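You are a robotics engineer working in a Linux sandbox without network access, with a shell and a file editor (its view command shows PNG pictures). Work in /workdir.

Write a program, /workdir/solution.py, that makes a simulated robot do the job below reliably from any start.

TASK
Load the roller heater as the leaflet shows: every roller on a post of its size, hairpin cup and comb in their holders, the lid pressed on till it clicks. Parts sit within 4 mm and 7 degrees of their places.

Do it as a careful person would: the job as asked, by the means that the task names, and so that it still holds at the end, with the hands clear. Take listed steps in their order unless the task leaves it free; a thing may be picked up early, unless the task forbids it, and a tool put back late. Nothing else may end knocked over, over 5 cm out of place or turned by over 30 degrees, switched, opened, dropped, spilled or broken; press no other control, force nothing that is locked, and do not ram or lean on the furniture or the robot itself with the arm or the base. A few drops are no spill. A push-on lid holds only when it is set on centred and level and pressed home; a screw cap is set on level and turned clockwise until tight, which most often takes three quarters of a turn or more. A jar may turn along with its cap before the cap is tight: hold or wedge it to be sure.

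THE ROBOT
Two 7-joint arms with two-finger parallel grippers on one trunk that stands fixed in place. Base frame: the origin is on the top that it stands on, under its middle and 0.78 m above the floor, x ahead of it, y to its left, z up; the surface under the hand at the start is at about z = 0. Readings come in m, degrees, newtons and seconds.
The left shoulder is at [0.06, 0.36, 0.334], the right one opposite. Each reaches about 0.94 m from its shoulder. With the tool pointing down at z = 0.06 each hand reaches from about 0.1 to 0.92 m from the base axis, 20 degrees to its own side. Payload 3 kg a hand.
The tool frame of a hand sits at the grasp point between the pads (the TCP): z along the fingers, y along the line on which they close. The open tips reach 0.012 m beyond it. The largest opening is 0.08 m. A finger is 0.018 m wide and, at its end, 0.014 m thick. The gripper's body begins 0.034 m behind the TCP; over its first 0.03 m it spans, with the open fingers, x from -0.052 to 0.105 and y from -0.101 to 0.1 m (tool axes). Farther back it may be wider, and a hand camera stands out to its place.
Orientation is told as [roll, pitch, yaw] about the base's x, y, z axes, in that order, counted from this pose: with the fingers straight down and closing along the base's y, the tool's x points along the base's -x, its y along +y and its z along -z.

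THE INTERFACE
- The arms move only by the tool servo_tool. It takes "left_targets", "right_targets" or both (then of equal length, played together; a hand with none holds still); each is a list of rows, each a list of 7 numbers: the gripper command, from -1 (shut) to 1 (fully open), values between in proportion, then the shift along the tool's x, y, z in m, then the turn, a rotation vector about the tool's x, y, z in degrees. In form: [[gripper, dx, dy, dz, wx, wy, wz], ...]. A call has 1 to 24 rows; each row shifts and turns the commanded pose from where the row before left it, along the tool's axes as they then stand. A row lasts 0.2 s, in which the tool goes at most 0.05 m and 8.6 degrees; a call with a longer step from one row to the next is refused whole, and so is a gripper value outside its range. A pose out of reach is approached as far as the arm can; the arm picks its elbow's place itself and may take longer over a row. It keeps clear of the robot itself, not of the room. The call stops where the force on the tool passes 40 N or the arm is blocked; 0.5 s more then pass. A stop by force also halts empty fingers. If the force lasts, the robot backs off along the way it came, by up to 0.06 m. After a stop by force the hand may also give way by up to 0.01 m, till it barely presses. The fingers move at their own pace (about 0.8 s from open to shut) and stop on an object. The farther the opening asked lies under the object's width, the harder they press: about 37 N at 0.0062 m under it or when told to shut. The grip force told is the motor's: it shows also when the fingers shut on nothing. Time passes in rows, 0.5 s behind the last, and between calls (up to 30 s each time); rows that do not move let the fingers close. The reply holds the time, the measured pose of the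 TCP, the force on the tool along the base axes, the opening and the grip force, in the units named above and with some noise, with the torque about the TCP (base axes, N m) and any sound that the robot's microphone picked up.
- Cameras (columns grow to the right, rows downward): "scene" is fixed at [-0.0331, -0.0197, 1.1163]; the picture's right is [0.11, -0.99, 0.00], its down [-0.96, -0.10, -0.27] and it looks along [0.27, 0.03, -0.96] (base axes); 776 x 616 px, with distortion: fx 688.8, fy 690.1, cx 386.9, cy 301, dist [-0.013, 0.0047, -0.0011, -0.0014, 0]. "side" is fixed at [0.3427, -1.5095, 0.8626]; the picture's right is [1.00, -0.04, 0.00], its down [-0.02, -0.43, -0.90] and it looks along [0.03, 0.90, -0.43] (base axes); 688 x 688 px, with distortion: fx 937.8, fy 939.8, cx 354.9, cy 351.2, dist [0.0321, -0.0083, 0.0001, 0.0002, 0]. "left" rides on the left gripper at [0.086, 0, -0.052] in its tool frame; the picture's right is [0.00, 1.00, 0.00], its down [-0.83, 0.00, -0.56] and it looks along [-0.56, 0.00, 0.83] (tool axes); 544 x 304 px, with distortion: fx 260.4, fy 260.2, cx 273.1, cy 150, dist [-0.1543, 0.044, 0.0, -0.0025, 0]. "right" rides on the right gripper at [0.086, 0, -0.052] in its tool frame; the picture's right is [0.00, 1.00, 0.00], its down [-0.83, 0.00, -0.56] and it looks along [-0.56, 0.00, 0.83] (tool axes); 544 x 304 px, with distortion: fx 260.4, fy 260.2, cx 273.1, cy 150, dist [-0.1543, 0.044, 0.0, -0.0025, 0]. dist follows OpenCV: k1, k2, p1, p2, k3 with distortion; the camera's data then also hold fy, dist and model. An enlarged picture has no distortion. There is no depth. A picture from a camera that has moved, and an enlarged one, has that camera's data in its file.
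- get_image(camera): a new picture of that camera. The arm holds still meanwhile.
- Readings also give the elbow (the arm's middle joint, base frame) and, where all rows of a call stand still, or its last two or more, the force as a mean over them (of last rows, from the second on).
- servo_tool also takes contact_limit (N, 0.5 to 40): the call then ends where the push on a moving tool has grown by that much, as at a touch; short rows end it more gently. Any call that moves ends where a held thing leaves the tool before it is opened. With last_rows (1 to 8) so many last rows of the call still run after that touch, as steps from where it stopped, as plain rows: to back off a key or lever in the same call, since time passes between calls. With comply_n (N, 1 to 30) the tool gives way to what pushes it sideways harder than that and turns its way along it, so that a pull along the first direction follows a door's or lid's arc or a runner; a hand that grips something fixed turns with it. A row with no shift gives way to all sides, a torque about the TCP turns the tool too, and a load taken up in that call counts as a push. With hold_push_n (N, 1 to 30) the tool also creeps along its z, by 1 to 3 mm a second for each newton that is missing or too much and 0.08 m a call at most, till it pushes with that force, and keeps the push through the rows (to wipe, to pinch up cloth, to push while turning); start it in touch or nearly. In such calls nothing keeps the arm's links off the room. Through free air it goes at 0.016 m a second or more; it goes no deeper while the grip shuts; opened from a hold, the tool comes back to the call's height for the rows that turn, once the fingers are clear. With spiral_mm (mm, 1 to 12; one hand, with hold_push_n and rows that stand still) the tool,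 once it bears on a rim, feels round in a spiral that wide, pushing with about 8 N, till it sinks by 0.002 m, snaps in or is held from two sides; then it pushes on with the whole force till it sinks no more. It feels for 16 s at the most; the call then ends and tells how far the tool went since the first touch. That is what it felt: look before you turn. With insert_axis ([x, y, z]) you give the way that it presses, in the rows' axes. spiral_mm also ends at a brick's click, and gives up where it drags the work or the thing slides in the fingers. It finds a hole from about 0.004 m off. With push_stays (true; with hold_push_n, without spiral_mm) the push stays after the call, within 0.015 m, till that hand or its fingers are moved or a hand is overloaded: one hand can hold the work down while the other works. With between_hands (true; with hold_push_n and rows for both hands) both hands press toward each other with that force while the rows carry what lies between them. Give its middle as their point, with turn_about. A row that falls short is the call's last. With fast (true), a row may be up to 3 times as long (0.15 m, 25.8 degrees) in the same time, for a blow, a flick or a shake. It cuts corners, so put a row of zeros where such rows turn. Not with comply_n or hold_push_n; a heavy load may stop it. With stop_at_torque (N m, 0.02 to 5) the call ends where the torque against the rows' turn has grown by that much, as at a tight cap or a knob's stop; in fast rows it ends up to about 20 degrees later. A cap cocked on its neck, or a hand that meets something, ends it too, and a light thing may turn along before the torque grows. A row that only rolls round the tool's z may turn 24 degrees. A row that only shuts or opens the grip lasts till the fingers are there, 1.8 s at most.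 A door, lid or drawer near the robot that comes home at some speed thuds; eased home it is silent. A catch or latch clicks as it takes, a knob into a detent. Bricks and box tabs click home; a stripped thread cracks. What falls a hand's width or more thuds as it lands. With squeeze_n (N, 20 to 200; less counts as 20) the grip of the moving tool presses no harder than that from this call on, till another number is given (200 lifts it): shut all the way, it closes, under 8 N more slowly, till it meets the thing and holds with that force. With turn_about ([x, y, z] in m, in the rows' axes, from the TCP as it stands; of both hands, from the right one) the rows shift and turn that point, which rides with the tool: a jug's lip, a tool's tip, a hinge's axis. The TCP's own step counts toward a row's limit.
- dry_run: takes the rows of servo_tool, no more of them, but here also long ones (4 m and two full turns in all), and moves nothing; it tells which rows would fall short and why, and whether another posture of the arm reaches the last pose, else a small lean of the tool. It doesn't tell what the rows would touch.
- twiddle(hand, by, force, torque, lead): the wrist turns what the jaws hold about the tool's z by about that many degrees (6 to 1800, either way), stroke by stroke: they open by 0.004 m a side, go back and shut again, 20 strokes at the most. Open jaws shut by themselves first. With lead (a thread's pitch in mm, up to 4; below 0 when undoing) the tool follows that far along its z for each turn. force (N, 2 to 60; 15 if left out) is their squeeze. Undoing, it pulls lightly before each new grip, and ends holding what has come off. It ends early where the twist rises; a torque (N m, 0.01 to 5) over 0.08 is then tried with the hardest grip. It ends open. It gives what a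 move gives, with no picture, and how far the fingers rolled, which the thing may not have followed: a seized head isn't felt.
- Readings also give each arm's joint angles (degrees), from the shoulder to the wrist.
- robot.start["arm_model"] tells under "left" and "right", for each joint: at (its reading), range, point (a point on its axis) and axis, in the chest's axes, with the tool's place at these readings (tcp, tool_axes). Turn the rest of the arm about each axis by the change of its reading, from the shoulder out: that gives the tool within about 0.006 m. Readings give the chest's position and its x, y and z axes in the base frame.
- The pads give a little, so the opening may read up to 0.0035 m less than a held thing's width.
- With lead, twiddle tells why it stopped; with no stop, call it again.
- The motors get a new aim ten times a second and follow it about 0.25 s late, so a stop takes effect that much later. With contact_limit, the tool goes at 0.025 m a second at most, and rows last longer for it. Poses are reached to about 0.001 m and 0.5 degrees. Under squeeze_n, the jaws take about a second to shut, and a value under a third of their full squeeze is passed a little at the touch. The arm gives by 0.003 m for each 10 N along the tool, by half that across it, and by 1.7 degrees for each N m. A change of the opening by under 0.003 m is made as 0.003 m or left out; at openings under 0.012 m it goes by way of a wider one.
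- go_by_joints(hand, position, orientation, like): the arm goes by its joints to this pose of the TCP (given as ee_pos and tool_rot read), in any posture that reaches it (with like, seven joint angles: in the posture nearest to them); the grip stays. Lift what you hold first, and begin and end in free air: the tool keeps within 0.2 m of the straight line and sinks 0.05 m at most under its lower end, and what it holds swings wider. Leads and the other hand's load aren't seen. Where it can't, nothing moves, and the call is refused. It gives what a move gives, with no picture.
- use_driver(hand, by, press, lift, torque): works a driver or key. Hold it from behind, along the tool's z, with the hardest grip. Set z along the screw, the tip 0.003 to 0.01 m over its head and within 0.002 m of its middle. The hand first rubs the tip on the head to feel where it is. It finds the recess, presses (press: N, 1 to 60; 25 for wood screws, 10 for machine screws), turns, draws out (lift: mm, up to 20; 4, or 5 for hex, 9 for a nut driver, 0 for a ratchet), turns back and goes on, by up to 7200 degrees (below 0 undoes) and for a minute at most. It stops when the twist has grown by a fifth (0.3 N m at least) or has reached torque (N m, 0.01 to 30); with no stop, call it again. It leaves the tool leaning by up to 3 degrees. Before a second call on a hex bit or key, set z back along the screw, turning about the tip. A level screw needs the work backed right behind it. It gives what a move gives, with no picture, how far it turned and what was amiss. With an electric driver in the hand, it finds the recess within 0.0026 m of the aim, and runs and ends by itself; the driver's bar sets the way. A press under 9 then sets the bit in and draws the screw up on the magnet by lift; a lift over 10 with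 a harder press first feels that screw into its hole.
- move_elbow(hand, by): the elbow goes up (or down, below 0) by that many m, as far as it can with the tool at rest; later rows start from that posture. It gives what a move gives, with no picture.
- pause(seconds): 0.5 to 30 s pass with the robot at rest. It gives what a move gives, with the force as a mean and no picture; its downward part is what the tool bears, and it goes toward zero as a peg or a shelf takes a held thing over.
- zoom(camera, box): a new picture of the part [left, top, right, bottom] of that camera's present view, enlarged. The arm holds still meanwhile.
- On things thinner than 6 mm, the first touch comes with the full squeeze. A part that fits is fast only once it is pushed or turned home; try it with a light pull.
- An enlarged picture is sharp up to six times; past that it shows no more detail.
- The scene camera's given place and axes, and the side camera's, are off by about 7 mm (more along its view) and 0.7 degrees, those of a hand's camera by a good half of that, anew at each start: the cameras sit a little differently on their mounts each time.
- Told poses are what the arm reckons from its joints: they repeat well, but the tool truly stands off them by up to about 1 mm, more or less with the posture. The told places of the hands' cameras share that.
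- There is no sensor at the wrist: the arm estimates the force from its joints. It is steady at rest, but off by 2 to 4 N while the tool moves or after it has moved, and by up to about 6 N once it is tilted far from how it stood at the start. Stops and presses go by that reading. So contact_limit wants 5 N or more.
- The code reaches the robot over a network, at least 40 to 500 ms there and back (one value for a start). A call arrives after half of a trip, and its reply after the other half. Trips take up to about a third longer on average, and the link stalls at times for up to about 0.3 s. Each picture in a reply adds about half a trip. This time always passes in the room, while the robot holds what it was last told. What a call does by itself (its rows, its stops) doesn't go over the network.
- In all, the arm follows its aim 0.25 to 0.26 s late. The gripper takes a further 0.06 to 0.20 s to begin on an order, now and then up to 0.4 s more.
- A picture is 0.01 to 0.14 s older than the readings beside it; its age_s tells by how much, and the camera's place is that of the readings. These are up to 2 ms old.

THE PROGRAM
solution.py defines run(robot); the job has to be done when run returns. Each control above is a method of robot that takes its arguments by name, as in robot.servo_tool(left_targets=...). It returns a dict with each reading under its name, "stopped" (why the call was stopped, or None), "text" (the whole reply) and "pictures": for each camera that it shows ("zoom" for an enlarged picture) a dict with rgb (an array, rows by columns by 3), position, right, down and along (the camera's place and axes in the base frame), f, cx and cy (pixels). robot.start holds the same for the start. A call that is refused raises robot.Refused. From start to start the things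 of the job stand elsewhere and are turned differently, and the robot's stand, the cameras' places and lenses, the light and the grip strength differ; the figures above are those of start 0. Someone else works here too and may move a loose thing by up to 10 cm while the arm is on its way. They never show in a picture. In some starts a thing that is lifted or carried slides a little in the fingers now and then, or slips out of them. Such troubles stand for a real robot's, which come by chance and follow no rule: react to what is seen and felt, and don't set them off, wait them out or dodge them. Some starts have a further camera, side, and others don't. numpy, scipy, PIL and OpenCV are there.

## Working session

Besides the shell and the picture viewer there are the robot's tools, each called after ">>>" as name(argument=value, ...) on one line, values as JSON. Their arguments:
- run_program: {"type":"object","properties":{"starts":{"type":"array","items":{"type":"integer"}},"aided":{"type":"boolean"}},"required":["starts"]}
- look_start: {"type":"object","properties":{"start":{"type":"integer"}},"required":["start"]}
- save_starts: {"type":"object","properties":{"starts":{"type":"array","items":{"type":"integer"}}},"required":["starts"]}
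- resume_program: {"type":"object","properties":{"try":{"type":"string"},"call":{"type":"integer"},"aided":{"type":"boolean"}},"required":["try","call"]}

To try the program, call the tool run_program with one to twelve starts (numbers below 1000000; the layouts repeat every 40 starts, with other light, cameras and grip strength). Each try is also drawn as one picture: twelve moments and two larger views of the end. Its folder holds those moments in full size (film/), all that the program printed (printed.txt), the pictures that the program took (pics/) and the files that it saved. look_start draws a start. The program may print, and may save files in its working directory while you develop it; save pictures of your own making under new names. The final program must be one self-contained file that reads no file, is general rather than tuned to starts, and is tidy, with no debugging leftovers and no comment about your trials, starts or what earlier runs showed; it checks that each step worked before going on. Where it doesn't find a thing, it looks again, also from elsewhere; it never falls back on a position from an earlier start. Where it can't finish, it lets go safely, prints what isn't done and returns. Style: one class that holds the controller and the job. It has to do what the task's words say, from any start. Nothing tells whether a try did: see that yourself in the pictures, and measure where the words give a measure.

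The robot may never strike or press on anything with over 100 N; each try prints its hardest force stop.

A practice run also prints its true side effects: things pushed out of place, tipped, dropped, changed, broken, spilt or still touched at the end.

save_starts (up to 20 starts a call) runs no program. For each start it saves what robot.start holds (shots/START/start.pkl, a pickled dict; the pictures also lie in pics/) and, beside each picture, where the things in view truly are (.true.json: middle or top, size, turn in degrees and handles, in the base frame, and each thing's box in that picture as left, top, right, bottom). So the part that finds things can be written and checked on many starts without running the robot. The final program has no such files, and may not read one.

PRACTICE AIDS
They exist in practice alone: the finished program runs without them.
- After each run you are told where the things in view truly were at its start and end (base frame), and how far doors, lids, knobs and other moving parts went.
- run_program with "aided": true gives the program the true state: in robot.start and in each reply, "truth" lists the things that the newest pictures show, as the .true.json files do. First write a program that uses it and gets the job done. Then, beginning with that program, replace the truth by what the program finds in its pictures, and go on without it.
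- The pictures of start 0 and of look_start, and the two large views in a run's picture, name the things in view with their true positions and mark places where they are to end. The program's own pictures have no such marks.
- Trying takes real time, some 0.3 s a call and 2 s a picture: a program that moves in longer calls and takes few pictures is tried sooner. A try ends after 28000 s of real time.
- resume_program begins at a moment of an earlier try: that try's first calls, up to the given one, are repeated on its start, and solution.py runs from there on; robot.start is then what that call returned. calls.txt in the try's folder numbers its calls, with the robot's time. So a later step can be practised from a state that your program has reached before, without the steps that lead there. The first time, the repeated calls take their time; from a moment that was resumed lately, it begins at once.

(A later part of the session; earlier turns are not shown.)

```bash
cd /workdir; for s in 1 14; do echo == $s; grep -vE "^  #|SNAP|SURVEY" runs/028_start$s/log.txt | cut -c1-150 | uniq | tail -n +2; done
```

```text
== 1
TAKE lid [0.4045 0.2926 0.051 ]  right 4.9 0.0882 aside
  SIGHT lid moved [0.7 0.5 0.8] err [ 0.2  1.2 -0.3] [0.99 0.71]
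  SIGHT lid moved [ 0.2 -0.1  0.6] err [0.4 1.1 0.3] [0.96 0.6 ]
SETDOWN
TAKE comb [0.2596 0.269  0.029 ]  right 1.9 0.023 
  SIGHT comb moved [ 1.3  0.  -0. ] err [ 0.9 -1.  -0. ] [1. 1.]
  SIGHT comb moved [-0.4 -0.  -0. ] err [ 0.5 -1.  -0.1] [1. 1.]
The comb dropped [([0.26, 0.27, 0.029], -89.0, 0)]
Setback: dropped
  COMBFIT [1. 1.] [259.938  269.7983  27.3577] [0. 1.] [([0.26, 0.27, 0.029], -89.0, 0)]
  COMBFIT [0.56 1.  ] [258.6078 272.838   35.1277] [0.  6.9] [([0.26, 0.27, 0.029], -89.0, 0)]
  COMBFIT [0.56 1.  ] [258.6142 275.3379  34.9676] [0.  7.1] [([0.26, 0.27, 0.029], -89.0, 0)]
  COMBFIT [0.74 1.  ] [258.6168 267.649   35.4344] [ 0.  -6.8] [([0.26, 0.27, 0.029], -89.0, 0)]
  COMBFIT [0.64 1.  ] [258.5881 261.905   35.6199] [ 0.  -6.6] [([0.26, 0.27, 0.029], -89.0, 0)]
TAKE comb [0.2599 0.2698 0.0274]  right 2.8 0.022 
  SIGHT comb moved [-0.2 -0.  -0. ] err [-0.3 -0.2 -1.6] [0.96 1.  ]
  SIGHT comb moved [ 0.1 -0.   0. ] err [-0.2 -0.2 -1.6] [0.96 1.  ]
The comb dropped [([0.26, 0.269, 0.035], -90.0, 6)]
Setback: dropped
  COMBFIT [0.77 1.  ] [260.3575 270.0588  26.8632] [0.  1.1] [([0.26, 0.269, 0.035], -90.0, 6)]
  COMBFIT [0.59 1.  ] [258.9963 272.284   34.4914] [0.1 7.5] [([0.26, 0.269, 0.035], -90.0, 6)]
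  COMBFIT [0.55 1.  ] [258.9406 276.051   34.4107] [0.  7.6] [([0.26, 0.269, 0.035], -90.0, 6)]
  COMBFIT [1. 1.] [259.2036 268.1154  33.679 ] [-0.  -4.8] [([0.26, 0.269, 0.035], -90.0, 6)]
  COMBFIT [0.83 1.  ] [259.3116 262.1328  33.9615] [-0.  -4.7] [([0.26, 0.269, 0.035], -90.0, 6)]
TAKE comb [0.2592 0.2681 0.0337]  right 2.7 0.0228 
  SIGHT comb moved [0.8 0.  0.1] err [-0.  -0.9 -1.3] [1. 1.]
  SIGHT comb moved [0.1 0.  0.1] err [ 0.1 -0.9 -1.2] [1. 1.]
SEAT right 0 0 0.7 0.012
  LOAD comb slid [0. 0. 0.] 0.0 err [ 0.4 -1.1 -1.3] [0.78 0.31]
  THREAD [ 0.1 -1.3  0.4]
  COMBFIT [0.86 1.  ] [259.3285  34.9392  62.9645] [ 0. -0.] [([0.26, 0.034, 0.063], -90.0, 0)]
  COMBFIT [0.05 1.  ] [259.3504  36.7683  69.9887] [0.  6.7] [([0.26, 0.034, 0.063], -90.0, 0)]
  COMBFIT [0.02 1.  ] [259.3362  43.1672  69.9907] [0.  6.7] [([0.26, 0.034, 0.063], -90.0, 0)]
  COMBFIT [0.09 1.  ] [259.3646  31.4417  69.9842] [ 0.  -6.7] [([0.26, 0.034, 0.063], -90.0, 0)]
  COMBFIT [0.1 1. ] [259.366   29.9456  69.9952] [ 0.  -6.7] [([0.26, 0.034, 0.063], -90.0, 0)]
The comb ends [([0.26, 0.034, 0.063], -90.0, 0)] [0]
== 14
TAKE lid [0.3975 0.3482 0.0507]  right 7.8 0.0914 aside
Setback: no clear way for the left arm
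  COMBFIT [1. 1.] [251.2958 333.7541  27.2169] [0. 0.] [([0.252, 0.334, 0.029], -93.0, 0)]
  COMBFIT [0.69 1.  ] [248.8277 330.4723  35.5637] [0. 6.] [([0.252, 0.334, 0.029], -93.0, 0)]
  COMBFIT [0.63 1.  ] [248.6029 322.555   35.0128] [-0.   6.6] [([0.252, 0.334, 0.029], -93.0, 0)]
  COMBFIT [0.53 1.  ] [249.1684 335.7628  35.2566] [-0.  -6.5] [([0.252, 0.334, 0.029], -93.0, 0)]
  COMBFIT [0.56 1.  ] [249.3778 336.7602  34.7185] [-0. -7.] [([0.252, 0.334, 0.029], -93.0, 0)]
TAKE lid [0.3978 0.3483 0.0501]  left 7.7 0.091 aside
  SIGHT lid moved [ 0.2 -0.1  1.9] err [-0.   0.2 -0.1] [0.89 0.74]
  SIGHT lid moved [ 0.1 -0.9  0.6] err [ 0.  -0.7  0.6] [0.95 0.61]
SETDOWN
  COMBFIT [1. 1.] [251.2056 333.2715  27.3932] [ 0.  -0.1] [([0.252, 0.334, 0.029], -93.0, 0)]
  COMBFIT [0.76 1.  ] [249.4664 331.4208  33.5716] [-0.   6.1] [([0.252, 0.334, 0.029], -93.0, 0)]
  COMBFIT [0.68 1.  ] [249.2313 328.8373  33.8134] [-0.   6.7] [([0.252, 0.334, 0.029], -93.0, 0)]
  COMBFIT [0.6 1. ] [249.8252 336.0267  32.9545] [-0.  -6.7] [([0.252, 0.334, 0.029], -93.0, 0)]
  COMBFIT [0.56 1.  ] [249.975  338.3113  32.8948] [-0.  -6.8] [([0.252, 0.334, 0.029], -93.0, 0)]
TAKE comb [0.2512 0.3333 0.0274]  right 4.6 0.014 
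  SIGHT comb moved [ 1.3 -0.1  0. ] err [ 0.6 -0.8 -1.6] [1. 1.]
  SIGHT comb moved [ 0.1 -0.  -0. ] err [ 0.7 -0.8 -1.6] [1. 1.]
The comb dropped [([0.252, 0.334, 0.029], -93.0, 1)]
Setback: dropped
  COMBFIT [0.97 1.  ] [250.6658 333.4888  27.8231] [ 0.  -0.1] [([0.252, 0.334, 0.029], -93.0, 0)]
  COMBFIT [0.77 1.  ] [249.1222 332.0542  33.3157] [-0.   6.2] [([0.252, 0.334, 0.029], -93.0, 0)]
  COMBFIT [0.6 1. ] [248.6703 325.8926  33.8672] [-0.   6.2] [([0.252, 0.334, 0.029], -93.0, 0)]
  COMBFIT [0.59 1.  ] [249.317  336.7783  33.4288] [-0.  -6.7] [([0.252, 0.334, 0.029], -93.0, 0)]
  COMBFIT [0.56 1.  ] [249.4029 338.9831  33.5592] [-0.  -6.7] [([0.252, 0.334, 0.029], -93.0, 0)]
TAKE comb [0.2507 0.3335 0.0278]  right 6.0 0.0226 
  SIGHT comb moved [ 1.2 -0.1 -0. ] err [-0.1 -0.6 -1.2] [0.87 0.8 ]
  SIGHT comb moved [-0.2  0.  -0. ] err [-0.3 -0.6 -1.2] [0.99 0.73]
The comb dropped [([0.251, 0.334, 0.029], -93.0, 3)]
Setback: dropped
  COMBFIT [1. 1.] [250.9386 333.3994  27.5167] [ 0.  -0.1] [([0.252, 0.334, 0.029], -93.0, 0)]
  COMBFIT [0.75 1.  ] [248.9966 331.0719  34.2436] [-0.  6.] [([0.252, 0.334, 0.029], -93.0, 0)]
  COMBFIT [0.65 1.  ] [249.0075 328.0832  33.6538] [-0.   7.1] [([0.252, 0.334, 0.029], -93.0, 0)]
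  COMBFIT [0.58 1.  ] [249.4259 336.0731  33.4915] [-0.  -6.8] [([0.252, 0.334, 0.029], -93.0, 0)]
  COMBFIT [0.58 1.  ] [249.5707 337.8882  33.339 ] [-0.1 -7. ] [([0.252, 0.334, 0.029], -93.0, 0)]
TAKE comb [0.2509 0.3334 0.0275]  right 5.2 0.01 
  SIGHT comb moved [ 1.3 -0.1  0. ] err [ 0.3 -0.7 -1.5] [1. 1.]
  SIGHT comb moved [-0.1  0.   0. ] err [ 0.1 -0.7 -1.4] [1. 1.]
SEAT right 0 0 0.8 0.0115
  LOAD comb slid [0. 0. 0.] 0.0 err [-0.  -0.5 -1.6] [0.97 0.31]
  THREAD [ 0.1 -1.3  0.4]
  COMBFIT [1. 1.] [238.0639  98.5348  63.0255] [ 0. -0.] [([0.239, 0.099, 0.063], -93.0, 0)]
  COMBFIT [0.08 1.  ] [238.2104 100.45    69.9889] [0.  6.7] [([0.239, 0.099, 0.063], -93.0, 0)]
  COMBFIT [0.05 1.  ] [238.4652 105.6537  69.9981] [0.  6.7] [([0.239, 0.099, 0.063], -93.0, 0)]
  COMBFIT [0.1 1. ] [238.0043  96.6157  69.9986] [ 0.  -6.7] [([0.239, 0.099, 0.063], -93.0, 0)]
  COMBFIT [0.1 1. ] [237.9619  95.6382  70.0071] [ 0.  -6.7] [([0.239, 0.099, 0.063], -93.0, 0)]
The comb ends [([0.239, 0.099, 0.063], -93.0, 0)] [0]
```

```bash
cd /workdir && ls src tmp | head -100 && wc -l src/*.py && cat src/a_head.py
```

```text
src:
a_head.py
b_vision.py
c_motion.py
d_plan.py
e_sight.py
f_job.py

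tmp:
arg.json
base.py
build.sh
cal.pkl
cam.py
comblib.pkl
dev.py
e1.py
e2.py
e3.py
e4.py
g1.py
g2.py
g3.py
g4.py
g5.py
g6.py
g7.py
g8.py
g9.py
h1.py
h10.py
h11.py
h12.py
h13.py
h14.py
h15.py
h16.py
h17.py
h18.py
h19.py
h2.py
h20.py
h21.py
h3.py
h3lib.py
h4.py
h5.py
h6.py
h7.py
h8.py
h9.py
k1.py
k2.py
k3.py
kin.py
m0.png
m1.png
m2.png
m_all.py
m_d1.py
m_d2.py
m_e1.py
m_e2.py
m_e3.py
m_e4.py
m_survey.py
mont.py
o0.txt
o1
o1.txt
o2
o2.txt
p1.py
p2.py
p20.py
p21.py
p22.py
p23.py
p24.py
p25.py
p26.py
p3.py
p4.py
p5.py
p6.py
p7.py
p8.py
show.py
t1.py
t2.py
t3.py
t4.py
v.py
v1.py
v2.py
v3.py
v4.py
v5.py
v6.py
v7.py
  414 src/a_head.py
  219 src/b_vision.py
  298 src/c_motion.py
  177 src/d_plan.py
  337 src/e_sight.py
  231 src/f_job.py
 1676 total
"""Load the roller heater: rollers on their posts, cup and comb in their holders, lid pressed on."""
from contextlib import suppress
from itertools import product
from types import SimpleNamespace

import cv2
import numpy as np
from numpy.linalg import inv, norm
from scipy.ndimage import gaussian_filter1d, uniform_filter
from scipy.sparse.csgraph import dijkstra
from scipy.spatial.distance import cdist
from scipy.spatial.transform import Rotation

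HANDS = ("right", "left")
OTHER = {"right": "left", "left": "right"}
X, Y, Z = np.eye(3)
DOWN = np.diag([-1.0, 1.0, -1.0, 1.0])
PARKS = np.radians([[heading, -25, 0, 115, 0, 90, -35] for heading in (-35, -80, -125, 0)])
PARK = PARKS[0]
READY = np.radians([20, -15, 0, 140, 0, 50, -10])
LENS, GAZE = np.array([0.086, 0, -0.052]), np.array([-0.5, 0, 0.866])
NATURAL = np.radians([[-60, -50, -55, 0, -90, -180, -180], [110, 70, 55, 180, 90, 180, 180]])
EFFORT = np.array([0.3, 0.3, 0.7, 0.1, 0.9, 0.2, 0.3])
MAST = np.array([(0, 0, 0.03, 0.055), (0.055, 0, 0.1, 0.03), (0, 0, 0.1, 0.035)]
                + [(0.03 - 0.3 * z, 0, z, 0.03) for z in np.arange(0.14, 0.7, 0.04)])

# Sizes in m. A thing's frame sits in the middle of its body, with z toward its top.
HALF = {
    "large": np.array([0.020, 0.020, 0.031]),
    "medium": np.array([0.016, 0.016, 0.031]),
    "small": np.array([0.0125, 0.0125, 0.031]),
    "cup": np.array([0.0225, 0.0225, 0.023]),
    "comb": np.array([0.0025, 0.060, 0.020]),
    "lid": np.array([0.083, 0.131, 0.0425]),
}
ROLLERS = ("large", "medium", "small")
ROUND = (*ROLLERS, "cup")
FLAT = ("comb", "lid")
SQUEEZE = {"cup": 25}
RELEASE = {"cup": (0, 0.005), "comb": (0, 0.003, 0.006), "lid": (0,)}
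# Heights over its seat at which a part enters it, and under which it is surely in; the default is for rollers.
ENTRY = {"cup": (0.012, 0.007), "lid": (0.075, 0.016)}
# Where a part is tried when it catches on its seat's rim, in steps of its play there.
PLAY = {"cup": 0.0022}
SIDESTEPS = 0.001 * np.array([(0, 0), (1, 0), (-1, 0), (0, 7), (0, -7), (2, 0), (-2, 0), (3, 0), (-3, 0)])
FEELING = np.array([(0, 0), (0, 1), (0, -1), (1, 0), (-1, 0), (0, 2), (0, -2),
                    (1, 1), (-1, -1), (1, -1), (-1, 1), (0, 3), (0, -3)])
# Turns about a lying roller's axis and heights over that axis at which it may be taken.
ROLLS = ((0, 0.001), (0, 0.006), (12, 0.004), (-12, 0.004), (12, 0.009), (-12, 0.009))
HANDLE = np.array([0.007, 0.030, 0.010])
CARRY_HEIGHT = 0.128
TIME_LIMIT = 2000
PASSING_COST, DETOUR_COST, EASY = 3, 6, 7.5
MAT, MAT_TOP, MAT_RIM = np.array([0.161, 0.440]), 0.009, 0.002

# The heater's frame sits in the middle of its foot, with x toward the large posts.
BASE = np.array([0.110, 0.140, 0.034])
DECK_AT, DECK = np.array([0.022, 0.0]), np.array([0.0785, 0.1265, 0.041])
POST_TOP, RING_TOP, SLOT_TOP = 0.085, 0.053, 0.048
POST_RADIUS = {"large": 0.012, "medium": 0.009, "small": 0.0063}
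SEATS = {
    "large": [(0.072, y, 0.041) for y in (0.093, 0.031, -0.031, -0.093)],
    "medium": [(0.018, y, 0.041) for y in (0.093, 0.036, -0.021)],
    "small": [(-0.033, y, 0.041) for y in (0.093, 0.036, -0.021)],
    "cup": [(-0.008, -0.086, 0.041)],
    "comb": [(-0.086, 0.045, 0.034)],
    "lid": [(0.022, 0.0, 0.034)],
}


class Setback(Exception):
    """A step did not go as planned; the job looks again and starts that step anew."""


# ---------------------------------------------------------------- geometry

def turn(axis, angle):
    """Rotation matrices about a unit axis, for one angle or an array of them."""
    k = np.cross(np.eye(3), axis)
    angle = np.asarray(angle, float)[..., None, None]
    return np.eye(3) + np.sin(angle) * k + (1 - np.cos(angle)) * (k @ k)


def apply(rot, vec):
    return (rot @ vec[..., None])[..., 0]


def back(rot):
    return rot.swapaxes(-1, -2)


def dot(a, b):
    return (a * b).sum(-1)


def unit(vec):
    return vec / (norm(vec, axis=-1, keepdims=True) + 1e-12)


def pose(place, rot=np.eye(3)):
    out = np.eye(4)
    out[:3, :3], out[:3, 3] = rot, place
    return out


def spun(degrees, axis=Z):
    return pose(np.zeros(3), turn(axis, np.radians(degrees)))


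def moved(frame, shift):
    return pose(shift) @ frame


def place_points(frame, points):
    return np.asarray(points) @ back(frame[..., :3, :3]) + frame[..., None, :3, 3]


def rotvec(rot):
    return Rotation.from_matrix(rot).as_rotvec()


def apart(a, b):
    """Distance in m and angle in degrees between two frames."""
    return norm(a[:3, 3] - b[:3, 3]), np.degrees(norm(rotvec(a[:3, :3].T @ b[:3, :3])))


def between(a, b, part):
    rot = a[:3, :3] @ Rotation.from_rotvec(part * rotvec(a[:3, :3].T @ b[:3, :3])).as_matrix()
    return pose(a[:3, 3] + part * (b[:3, 3] - a[:3, 3]), rot)


def along_axis(place, axis):
    """A frame with z along the axis and y level."""
    side = unit(np.cross(Z, axis)) if abs(axis[2]) < 0.999 else Y
    side = unit(side - axis * (side @ axis))
    return pose(place, np.column_stack([np.cross(side, axis), side, axis]))


def gap(centres, radii, solids):
    """Least distance from each set of spheres to the solids (frame, half sizes, whether round)."""
    least = np.full(centres.shape[:-2], 1.0)
    for frame, half, is_round in solids:
        d = np.abs((centres - frame[:3, 3]) @ frame[:3, :3])
        if is_round:
            d[..., 0], d[..., 1] = np.hypot(d[..., 0], d[..., 1]), -1.0
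        d -= half
        out = np.maximum(d, 0)
        least = np.minimum(least, (np.sqrt(dot(out, out)) + np.minimum(d.max(-1), 0) - radii).min(-1))
    return least


def tightness(room):
    """The cost of passing things so closely."""
    return 250 * np.maximum(0, 0.012 - room) + 700 * np.maximum(0, 0.005 - room)


def sphere_gap(centres, radii, others, other_radii):
    d = cdist(centres.reshape(-1, 3), others) - other_radii
    return (d.min(1).reshape(centres.shape[:-1]) - radii).min(-1)


def hand_spheres(opening):
    """The gripper with its camera and fingers as spheres (x, y, z, radius) in the tool's frame."""
    body = [(x, y, -0.045, 0.010) for x in (-0.01, 0.01) for y in np.linspace(-0.091, 0.091, 14)]
    body += [(0, y, -0.076, 0.028) for y in np.linspace(-0.074, 0.074, 8)]
    body += [(-0.041, y, z, 0.012) for y in (-0.008, 0.008) for z in (-0.057, -0.073)]
    body += [(0.0935, 0, -0.066, 0.021), (0.066, 0, -0.075, 0.01), (0.046, 0, -0.08, 0.01)]
    body += [(x, side * y, z, radius) for x in (-0.017, 0.017) for side in (-1, 1)
             for y, z, radius in ((0.04, -0.125, 0.024), (0.072, -0.12, 0.017))]
    finger = ((0.007, 0.006), (0.008, -0.002), (0.012, -0.010), (0.018, -0.019), (0.021, -0.028))
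    body += [(x, side * (opening / 2 + y), z, 0.0065) for x in (-0.004, 0.004) for side in (-1, 1) for y, z in finger]
    return np.array(body)


def thing_spheres(kind):
    half = HALF[kind]
    radius = min(half.min(), 0.02)
    steps = [np.linspace(radius - h, h - radius, int(np.ceil((h - radius) / max(radius, 0.005))) + 1) for h in half]
    return np.array([(*at, radius) for at in product(*steps)])


def placed_spheres(kind, frame):
    balls = thing_spheres(kind)
    return np.column_stack([place_points(frame, balls[:, :3]), balls[:, 3]])


def thing_solids(kind, frame):
    solids = [(frame, HALF[kind], kind in ROUND)]
    if kind == "lid":
        solids.append((frame @ pose(Z * (HALF[kind][2] + HANDLE[2])), HANDLE, False))
    return solids


def settled(kind, grip):
    """A thing's frame in the tool's once the jaws have squared and centred it."""
    flat = kind in FLAT
    axis = grip[:3, 0] if flat else grip[:3, 2]
    wanted = np.sign(axis[1]) * Y if flat or abs(axis[1]) > 0.7 else unit(axis * [1, 0, 1])
    return pose(grip[:3, 3] * [1, 0, 1], Rotation.align_vectors([wanted], [axis])[0].as_matrix() @ grip[:3, :3])


def block(frame, at, half_x, half_y, top, is_round=False):
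    """A solid that rises from the frame's plane."""
    return frame @ pose([at[0], at[1], top / 2]), np.array([half_x, half_y, top / 2]), is_round


def heater_solids(frame):
    solids = [block(frame, (0, 0), *BASE), block(frame, DECK_AT, *DECK),
              block(frame, SEATS["cup"][0], 0.028, 0.028, RING_TOP, True),
              block(frame, SEATS["comb"][0], 0.007, 0.064, SLOT_TOP)]
    return solids + [block(frame, seat, radius, radius, POST_TOP, True)
                     for kind, radius in POST_RADIUS.items() for seat in SEATS[kind]]


# ---------------------------------------------------------------- grasps, as tool poses in a thing's frame

def span(kind, grasp):
    """The width of a thing between the fingers."""
    if kind == "lid":
        return 2 * HANDLE[0]
    return 2 * HALF[kind][2 if abs(grasp[2, 1]) > 0.7 else 0]


def top_grasps(kind):
    """Grasps at a thing's top, each with its cost."""
    top, leans = HALF[kind][2], range(-60, 61, 12)
    if kind == "lid":
        return [(pose((top + 0.0145) * Z) @ spun(spin) @ DOWN, 0) for spin in (90, 270)]
    if kind == "comb":
        return [(pose(-top * Z) @ spun(roll, Y) @ pose([0, offset, 2 * top - 0.003]) @ spun(spin) @ DOWN @ spun(lean, Y),
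                 30 * abs(offset) + abs(roll) / 5 + abs(lean) / 20)
                for offset, roll, spin, lean in product(np.linspace(-0.052, 0.052, 7), (0, 8, -8), (90, 270), leans)]
    return [(pose((top - 0.011) * Z) @ spun(spin) @ DOWN @ spun(lean, Y), abs(lean) / 15)
            for spin, lean in product(range(0, 360, 15), leans)]


def from_above(kind, frame, rise=0.001):
    """The tool straight over the middle of a lying roller, closing across it."""
    up = unit(frame[2, :3] * [1, 1, 0])
    return pose(max(rise, 0.0165 - HALF[kind][0]) * up, np.column_stack([Z, np.cross(-up, Z), -up]))


def grasps_on(kind, frame):
    """Grasps from above on a thing as it stands or lies."""
    if frame[2, 2] > 0.7:
        return top_grasps(kind)
    if frame[2, 2] < -0.7:
        return [(spun(180, X) @ grasp, cost) for grasp, cost in top_grasps(kind)]
    offsets = (HALF[kind][2] - 0.012) * np.array([-1, -0.63, 0, 1])
    return [(pose(offset * Z) @ spun(roll) @ from_above(kind, frame, rise) @ spun(lean, Y) @ spun(flip),
             abs(lean) / 40 + abs(roll) / 12 + 200 * rise)
            for offset, (roll, rise), flip, lean in product(offsets, ROLLS, (0, 180), range(-45, 46, 9))]


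def lengthwise_grasps(kind, frame):
    """Grasps across the end faces of a lying roller, good only for setting it down elsewhere."""
    if kind not in ROLLERS or abs(frame[2, 2]) > 0.7:
        return []
    # The pads are kept over the axis, so that they do not enter the open end.
    return [(from_above(kind, frame, 0.0075) @ spun(spin) @ spun(lean, Y), DETOUR_COST + 2.5 + abs(lean) / 40)
            for spin, lean in product((90, 270), range(-45, 46, 9))]


def can_stand(kind, grasp):
    """Whether a thing can be stood on its foot with this grasp."""
    balls = hand_spheres(span(kind, grasp))
    return grasp[2, 2] < -0.45 and (place_points(grasp, balls[:, :3])[:, 2] - balls[:, 3]).min() > 0.002 - HALF[kind][2]


def viewpoint(target, distance, spin, lean):
    """A tool pose from which the hand's camera looks at the target."""
    return pose(target) @ spun(spin) @ DOWN @ spun(lean, Y) @ pose(-LENS - distance * GAZE)


def takeovers(kind, grasp):
    """Top grasps for a second hand that stay clear of the first one's grasp, each with its cost."""
    if kind in ("cup", "lid") or abs(grasp[2, 1]) > 0.7:
        return []
    top, first, second = HALF[kind][2], hand_spheres(span(kind, grasp)), hand_spheres(2 * HALF[kind][0] + 0.016)
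    places = [pose([0, y, top - 0.003]) for y in (0, 0.02, -0.02)] if kind == "comb" else [pose((top - 0.009) * Z)]
    spins = (90, 270) if kind == "comb" else range(0, 360, 30)
    tops, leans = zip(*[(place @ spun(spin) @ DOWN @ spun(lean, Y), lean)
                        for place, spin, lean in product(places, spins, (0, 12, -12))])
    room = sphere_gap(place_points(np.array(tops), second[:, :3]), second[:, 3],
                      place_points(grasp, first[:, :3]), first[:, 3])
    return [(top, 300 * max(0, 0.016 - free) + abs(lean) / 10) for top, lean, free in zip(tops, leans, room) if free > 0.005]


# ---------------------------------------------------------------- the arms

def make_arm(start, hand):
    """Joint axes of an arm in the base frame, and spheres that cover its links."""
    model, chest, origin = start["arm_model"][hand], np.array(start["chest axes"]), np.array(start["chest position"])
    arm = SimpleNamespace(q0=np.radians(model["at"]), limits=np.radians(model["range"]),
                          points=np.array(model["point"]) @ chest + origin, axes=unit(np.array(model["axis"]) @ chest))
    arm.tool = pose(np.array(model["tcp"]) @ chest + origin,
                    Rotation.from_matrix((np.array(model["tool_axes"]) @ chest).T).as_matrix())
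    shoulder, _, upper, elbow, wrist, _, flange = arm.points
    # The arms are mirror images; these three axes are made to point toward the other arm.
    a2, a4, a6 = arm.axes[1::2] * -np.sign(shoulder[1])
    ahead = arm.tool[:3, 2]
    fore = arm.axes[4] * np.sign(arm.axes[4] @ (wrist - elbow))
    flange = flange + ahead * (ahead @ (wrist - flange))
    foot = shoulder * [1, 1, 0]
    rods = [(0, foot + 0.04 * Z - 0.085 * X, foot + 0.04 * Z - 0.01 * X, 0.085), (0, foot + 0.1 * Z, shoulder, 0.06),
            (1, shoulder - 0.16 * Z, shoulder - 0.075 * a2, 0.055),
            (2, shoulder - 0.07 * a2, shoulder + 0.07 * a2, 0.06), (2, shoulder, upper, 0.06),
            (3, elbow - 0.06 * a4, elbow + 0.06 * a4, 0.06), (4, wrist - 0.384 * fore, wrist - 0.22 * fore, 0.06),
            (5, wrist - 0.2 * fore + 0.04 * a6, wrist - 0.08 * fore + 0.085 * a6, 0.042),
            (5, wrist + 0.08 * a6, wrist, 0.05), (6, wrist, flange, 0.048),
            (6, flange - 0.04 * ahead, flange + 0.08 * ahead, 0.045)]
    balls = [(link, a + t * (b - a), radius) for link, a, b, radius in rods
             for t in np.linspace(0, 1, int(np.ceil(norm(b - a) / 0.045)) + 1)]
    arm.link, arm.centres, arm.radii = (np.array(column) for column in zip(*balls))
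    return arm


def link_frames(arm, q):
    frames = [np.broadcast_to(np.eye(4), q.shape[:-1] + (4, 4))]
    for i in range(7):
        step = frames[0].copy()
        step[..., :3, :3] = turn(arm.axes[i], q[..., i] - arm.q0[i])
        step[..., :3, 3] = arm.points[i] - step[..., :3, :3] @ arm.points[i]
        frames.append(frames[-1] @ step)
    return np.stack(frames, -3)


def tool_pose(arm, q):
    return link_frames(arm, q)[..., 7, :, :] @ arm.tool


def follow(arm, q, goal):
    """The postures passed when the tool goes straight to the goal with the least joint motion."""
    begin = tool_pose(arm, q)
    distance, angle = apart(begin, goal)
    path = [q]
    for part in np.linspace(0, 1, int(max(distance / 0.02, angle / 6)) + 2)[1:]:
        aim = between(begin, goal, part)
        for _ in range(3):
            frames = link_frames(arm, q)
            now = frames[7] @ arm.tool
            axes = apply(frames[:7, :3, :3], arm.axes)
            levers = now[:3, 3] - apply(frames[:7, :3, :3], arm.points) - frames[:7, :3, 3]
            jacobian = np.hstack([np.cross(axes, levers), axes]).T
            error = np.r_[aim[:3, 3] - now[:3, 3], rotvec(aim[:3, :3] @ now[:3, :3].T)]
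            q = q + jacobian.T @ np.linalg.solve(jacobian @ jacobian.T + 1e-5 * np.eye(6), error)
        if limit_room(arm, q) < 0.03 or np.abs(q - path[-1]).max() > 0.2:
            return None
        path.append(q)


def limit_room(arm, q):
    return np.minimum(q - arm.limits[:, 0], arm.limits[:, 1] - q).min(-1)


def effort(arm, q):
    """How awkward postures are."""
    return np.abs(q - READY) @ EFFORT + 4 * np.maximum(0, 0.25 - limit_room(arm, q))


def swing(axis, a, b):
    """The angle about the axis that takes a toward b."""
    a, b = (v - axis * dot(v, axis)[..., None] for v in (a, b))
    return np.arctan2(dot(axis, np.cross(a, b)), dot(a, b))


def two_swings(outer, inner, a, b, sign):
    """The angles about two crossing axes that take a to b; not a number where there are none."""
    k, normal = outer @ inner, np.cross(outer, inner)
    alpha = (k * dot(inner, a) - dot(outer, b)) / (k * k - 1)
    beta = (k * dot(outer, b) - dot(inner, a)) / (k * k - 1)
    rest = (dot(a, a) - alpha ** 2 - beta ** 2 - 2 * alpha * beta * k) / (normal @ normal)
    gamma = sign * np.sqrt(np.where(rest >= 0, rest, np.nan))
    middle = alpha[..., None] * outer + beta[..., None] * inner + gamma[..., None] * normal
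    return swing(outer, middle, b), swing(inner, a, middle)


def solutions(arm, goal, last):
    """All postures that put the tool at the goal with the last joint at one of these angles."""
    shoulder, _, _, elbow, wrist, _, flange = arm.points
    d7 = last - arm.q0[6]
    rot, undo = goal[:3, :3] @ arm.tool[:3, :3].T, turn(arm.axes[6], -d7)
    wrist_rot = rot @ undo
    reach = shoulder - goal[:3, 3] - (undo @ (wrist - flange) + flange - arm.tool[:3, 3]) @ rot.T
    fore, upper = wrist - elbow, shoulder - elbow
    cosine = (fore @ fore + upper @ upper - dot(reach, reach)) / (2 * norm(fore) * norm(upper))
    bend = swing(arm.axes[3], fore, upper)
    d4 = bend - np.sign(bend) * np.arccos(np.where(np.abs(cosine) <= 1, cosine, np.nan))
    elbow_rot = turn(arm.axes[3], d4)
    found = []
    for wrist_sign, shoulder_sign in product((1, -1), repeat=2):
        d5, d6 = two_swings(arm.axes[4], arm.axes[5], apply(back(wrist_rot), reach), back(elbow_rot) @ upper - fore,
                            wrist_sign)
        whole = wrist_rot @ back(elbow_rot @ turn(arm.axes[4], d5) @ turn(arm.axes[5], d6))
        d1, d2 = two_swings(arm.axes[0], arm.axes[1], np.tile(arm.axes[2], (len(d7), 1)), whole @ arm.axes[2],
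                            shoulder_sign)
        rest = back(turn(arm.axes[0], d1) @ turn(arm.axes[1], d2)) @ whole
        found.append(np.column_stack([d1, d2, swing(arm.axes[2], arm.axes[1], rest @ arm.axes[1]), d4, d5, d6, d7]))
    middle = arm.limits.mean(1)
    q = (np.vstack(found) + arm.q0 - middle + np.pi) % (2 * np.pi) - np.pi + middle
    return q[np.isfinite(q).all(1)]


def postures(arm, goal):
    """Natural postures that put the tool at the goal."""
    q = solutions(arm, goal, np.linspace(arm.limits[6, 0] + 0.12, arm.limits[6, 1] - 0.12, 64))
    # With the upper arm nearly upright they lie close together, and a finer sampling is needed.
    slant = np.abs(q[:, 1]) + (np.abs(q[:, 4]) > NATURAL[1, 4])
    if slant.min(initial=1) < 0.1:
        q = np.vstack([q, solutions(arm, goal, q[slant.argmin(), 6] + np.linspace(-0.06, 0.06, 40))])
    return q[(limit_room(arm, q) > 0.05) & ((q > NATURAL[0]) & (q < NATURAL[1])).all(1)]
```

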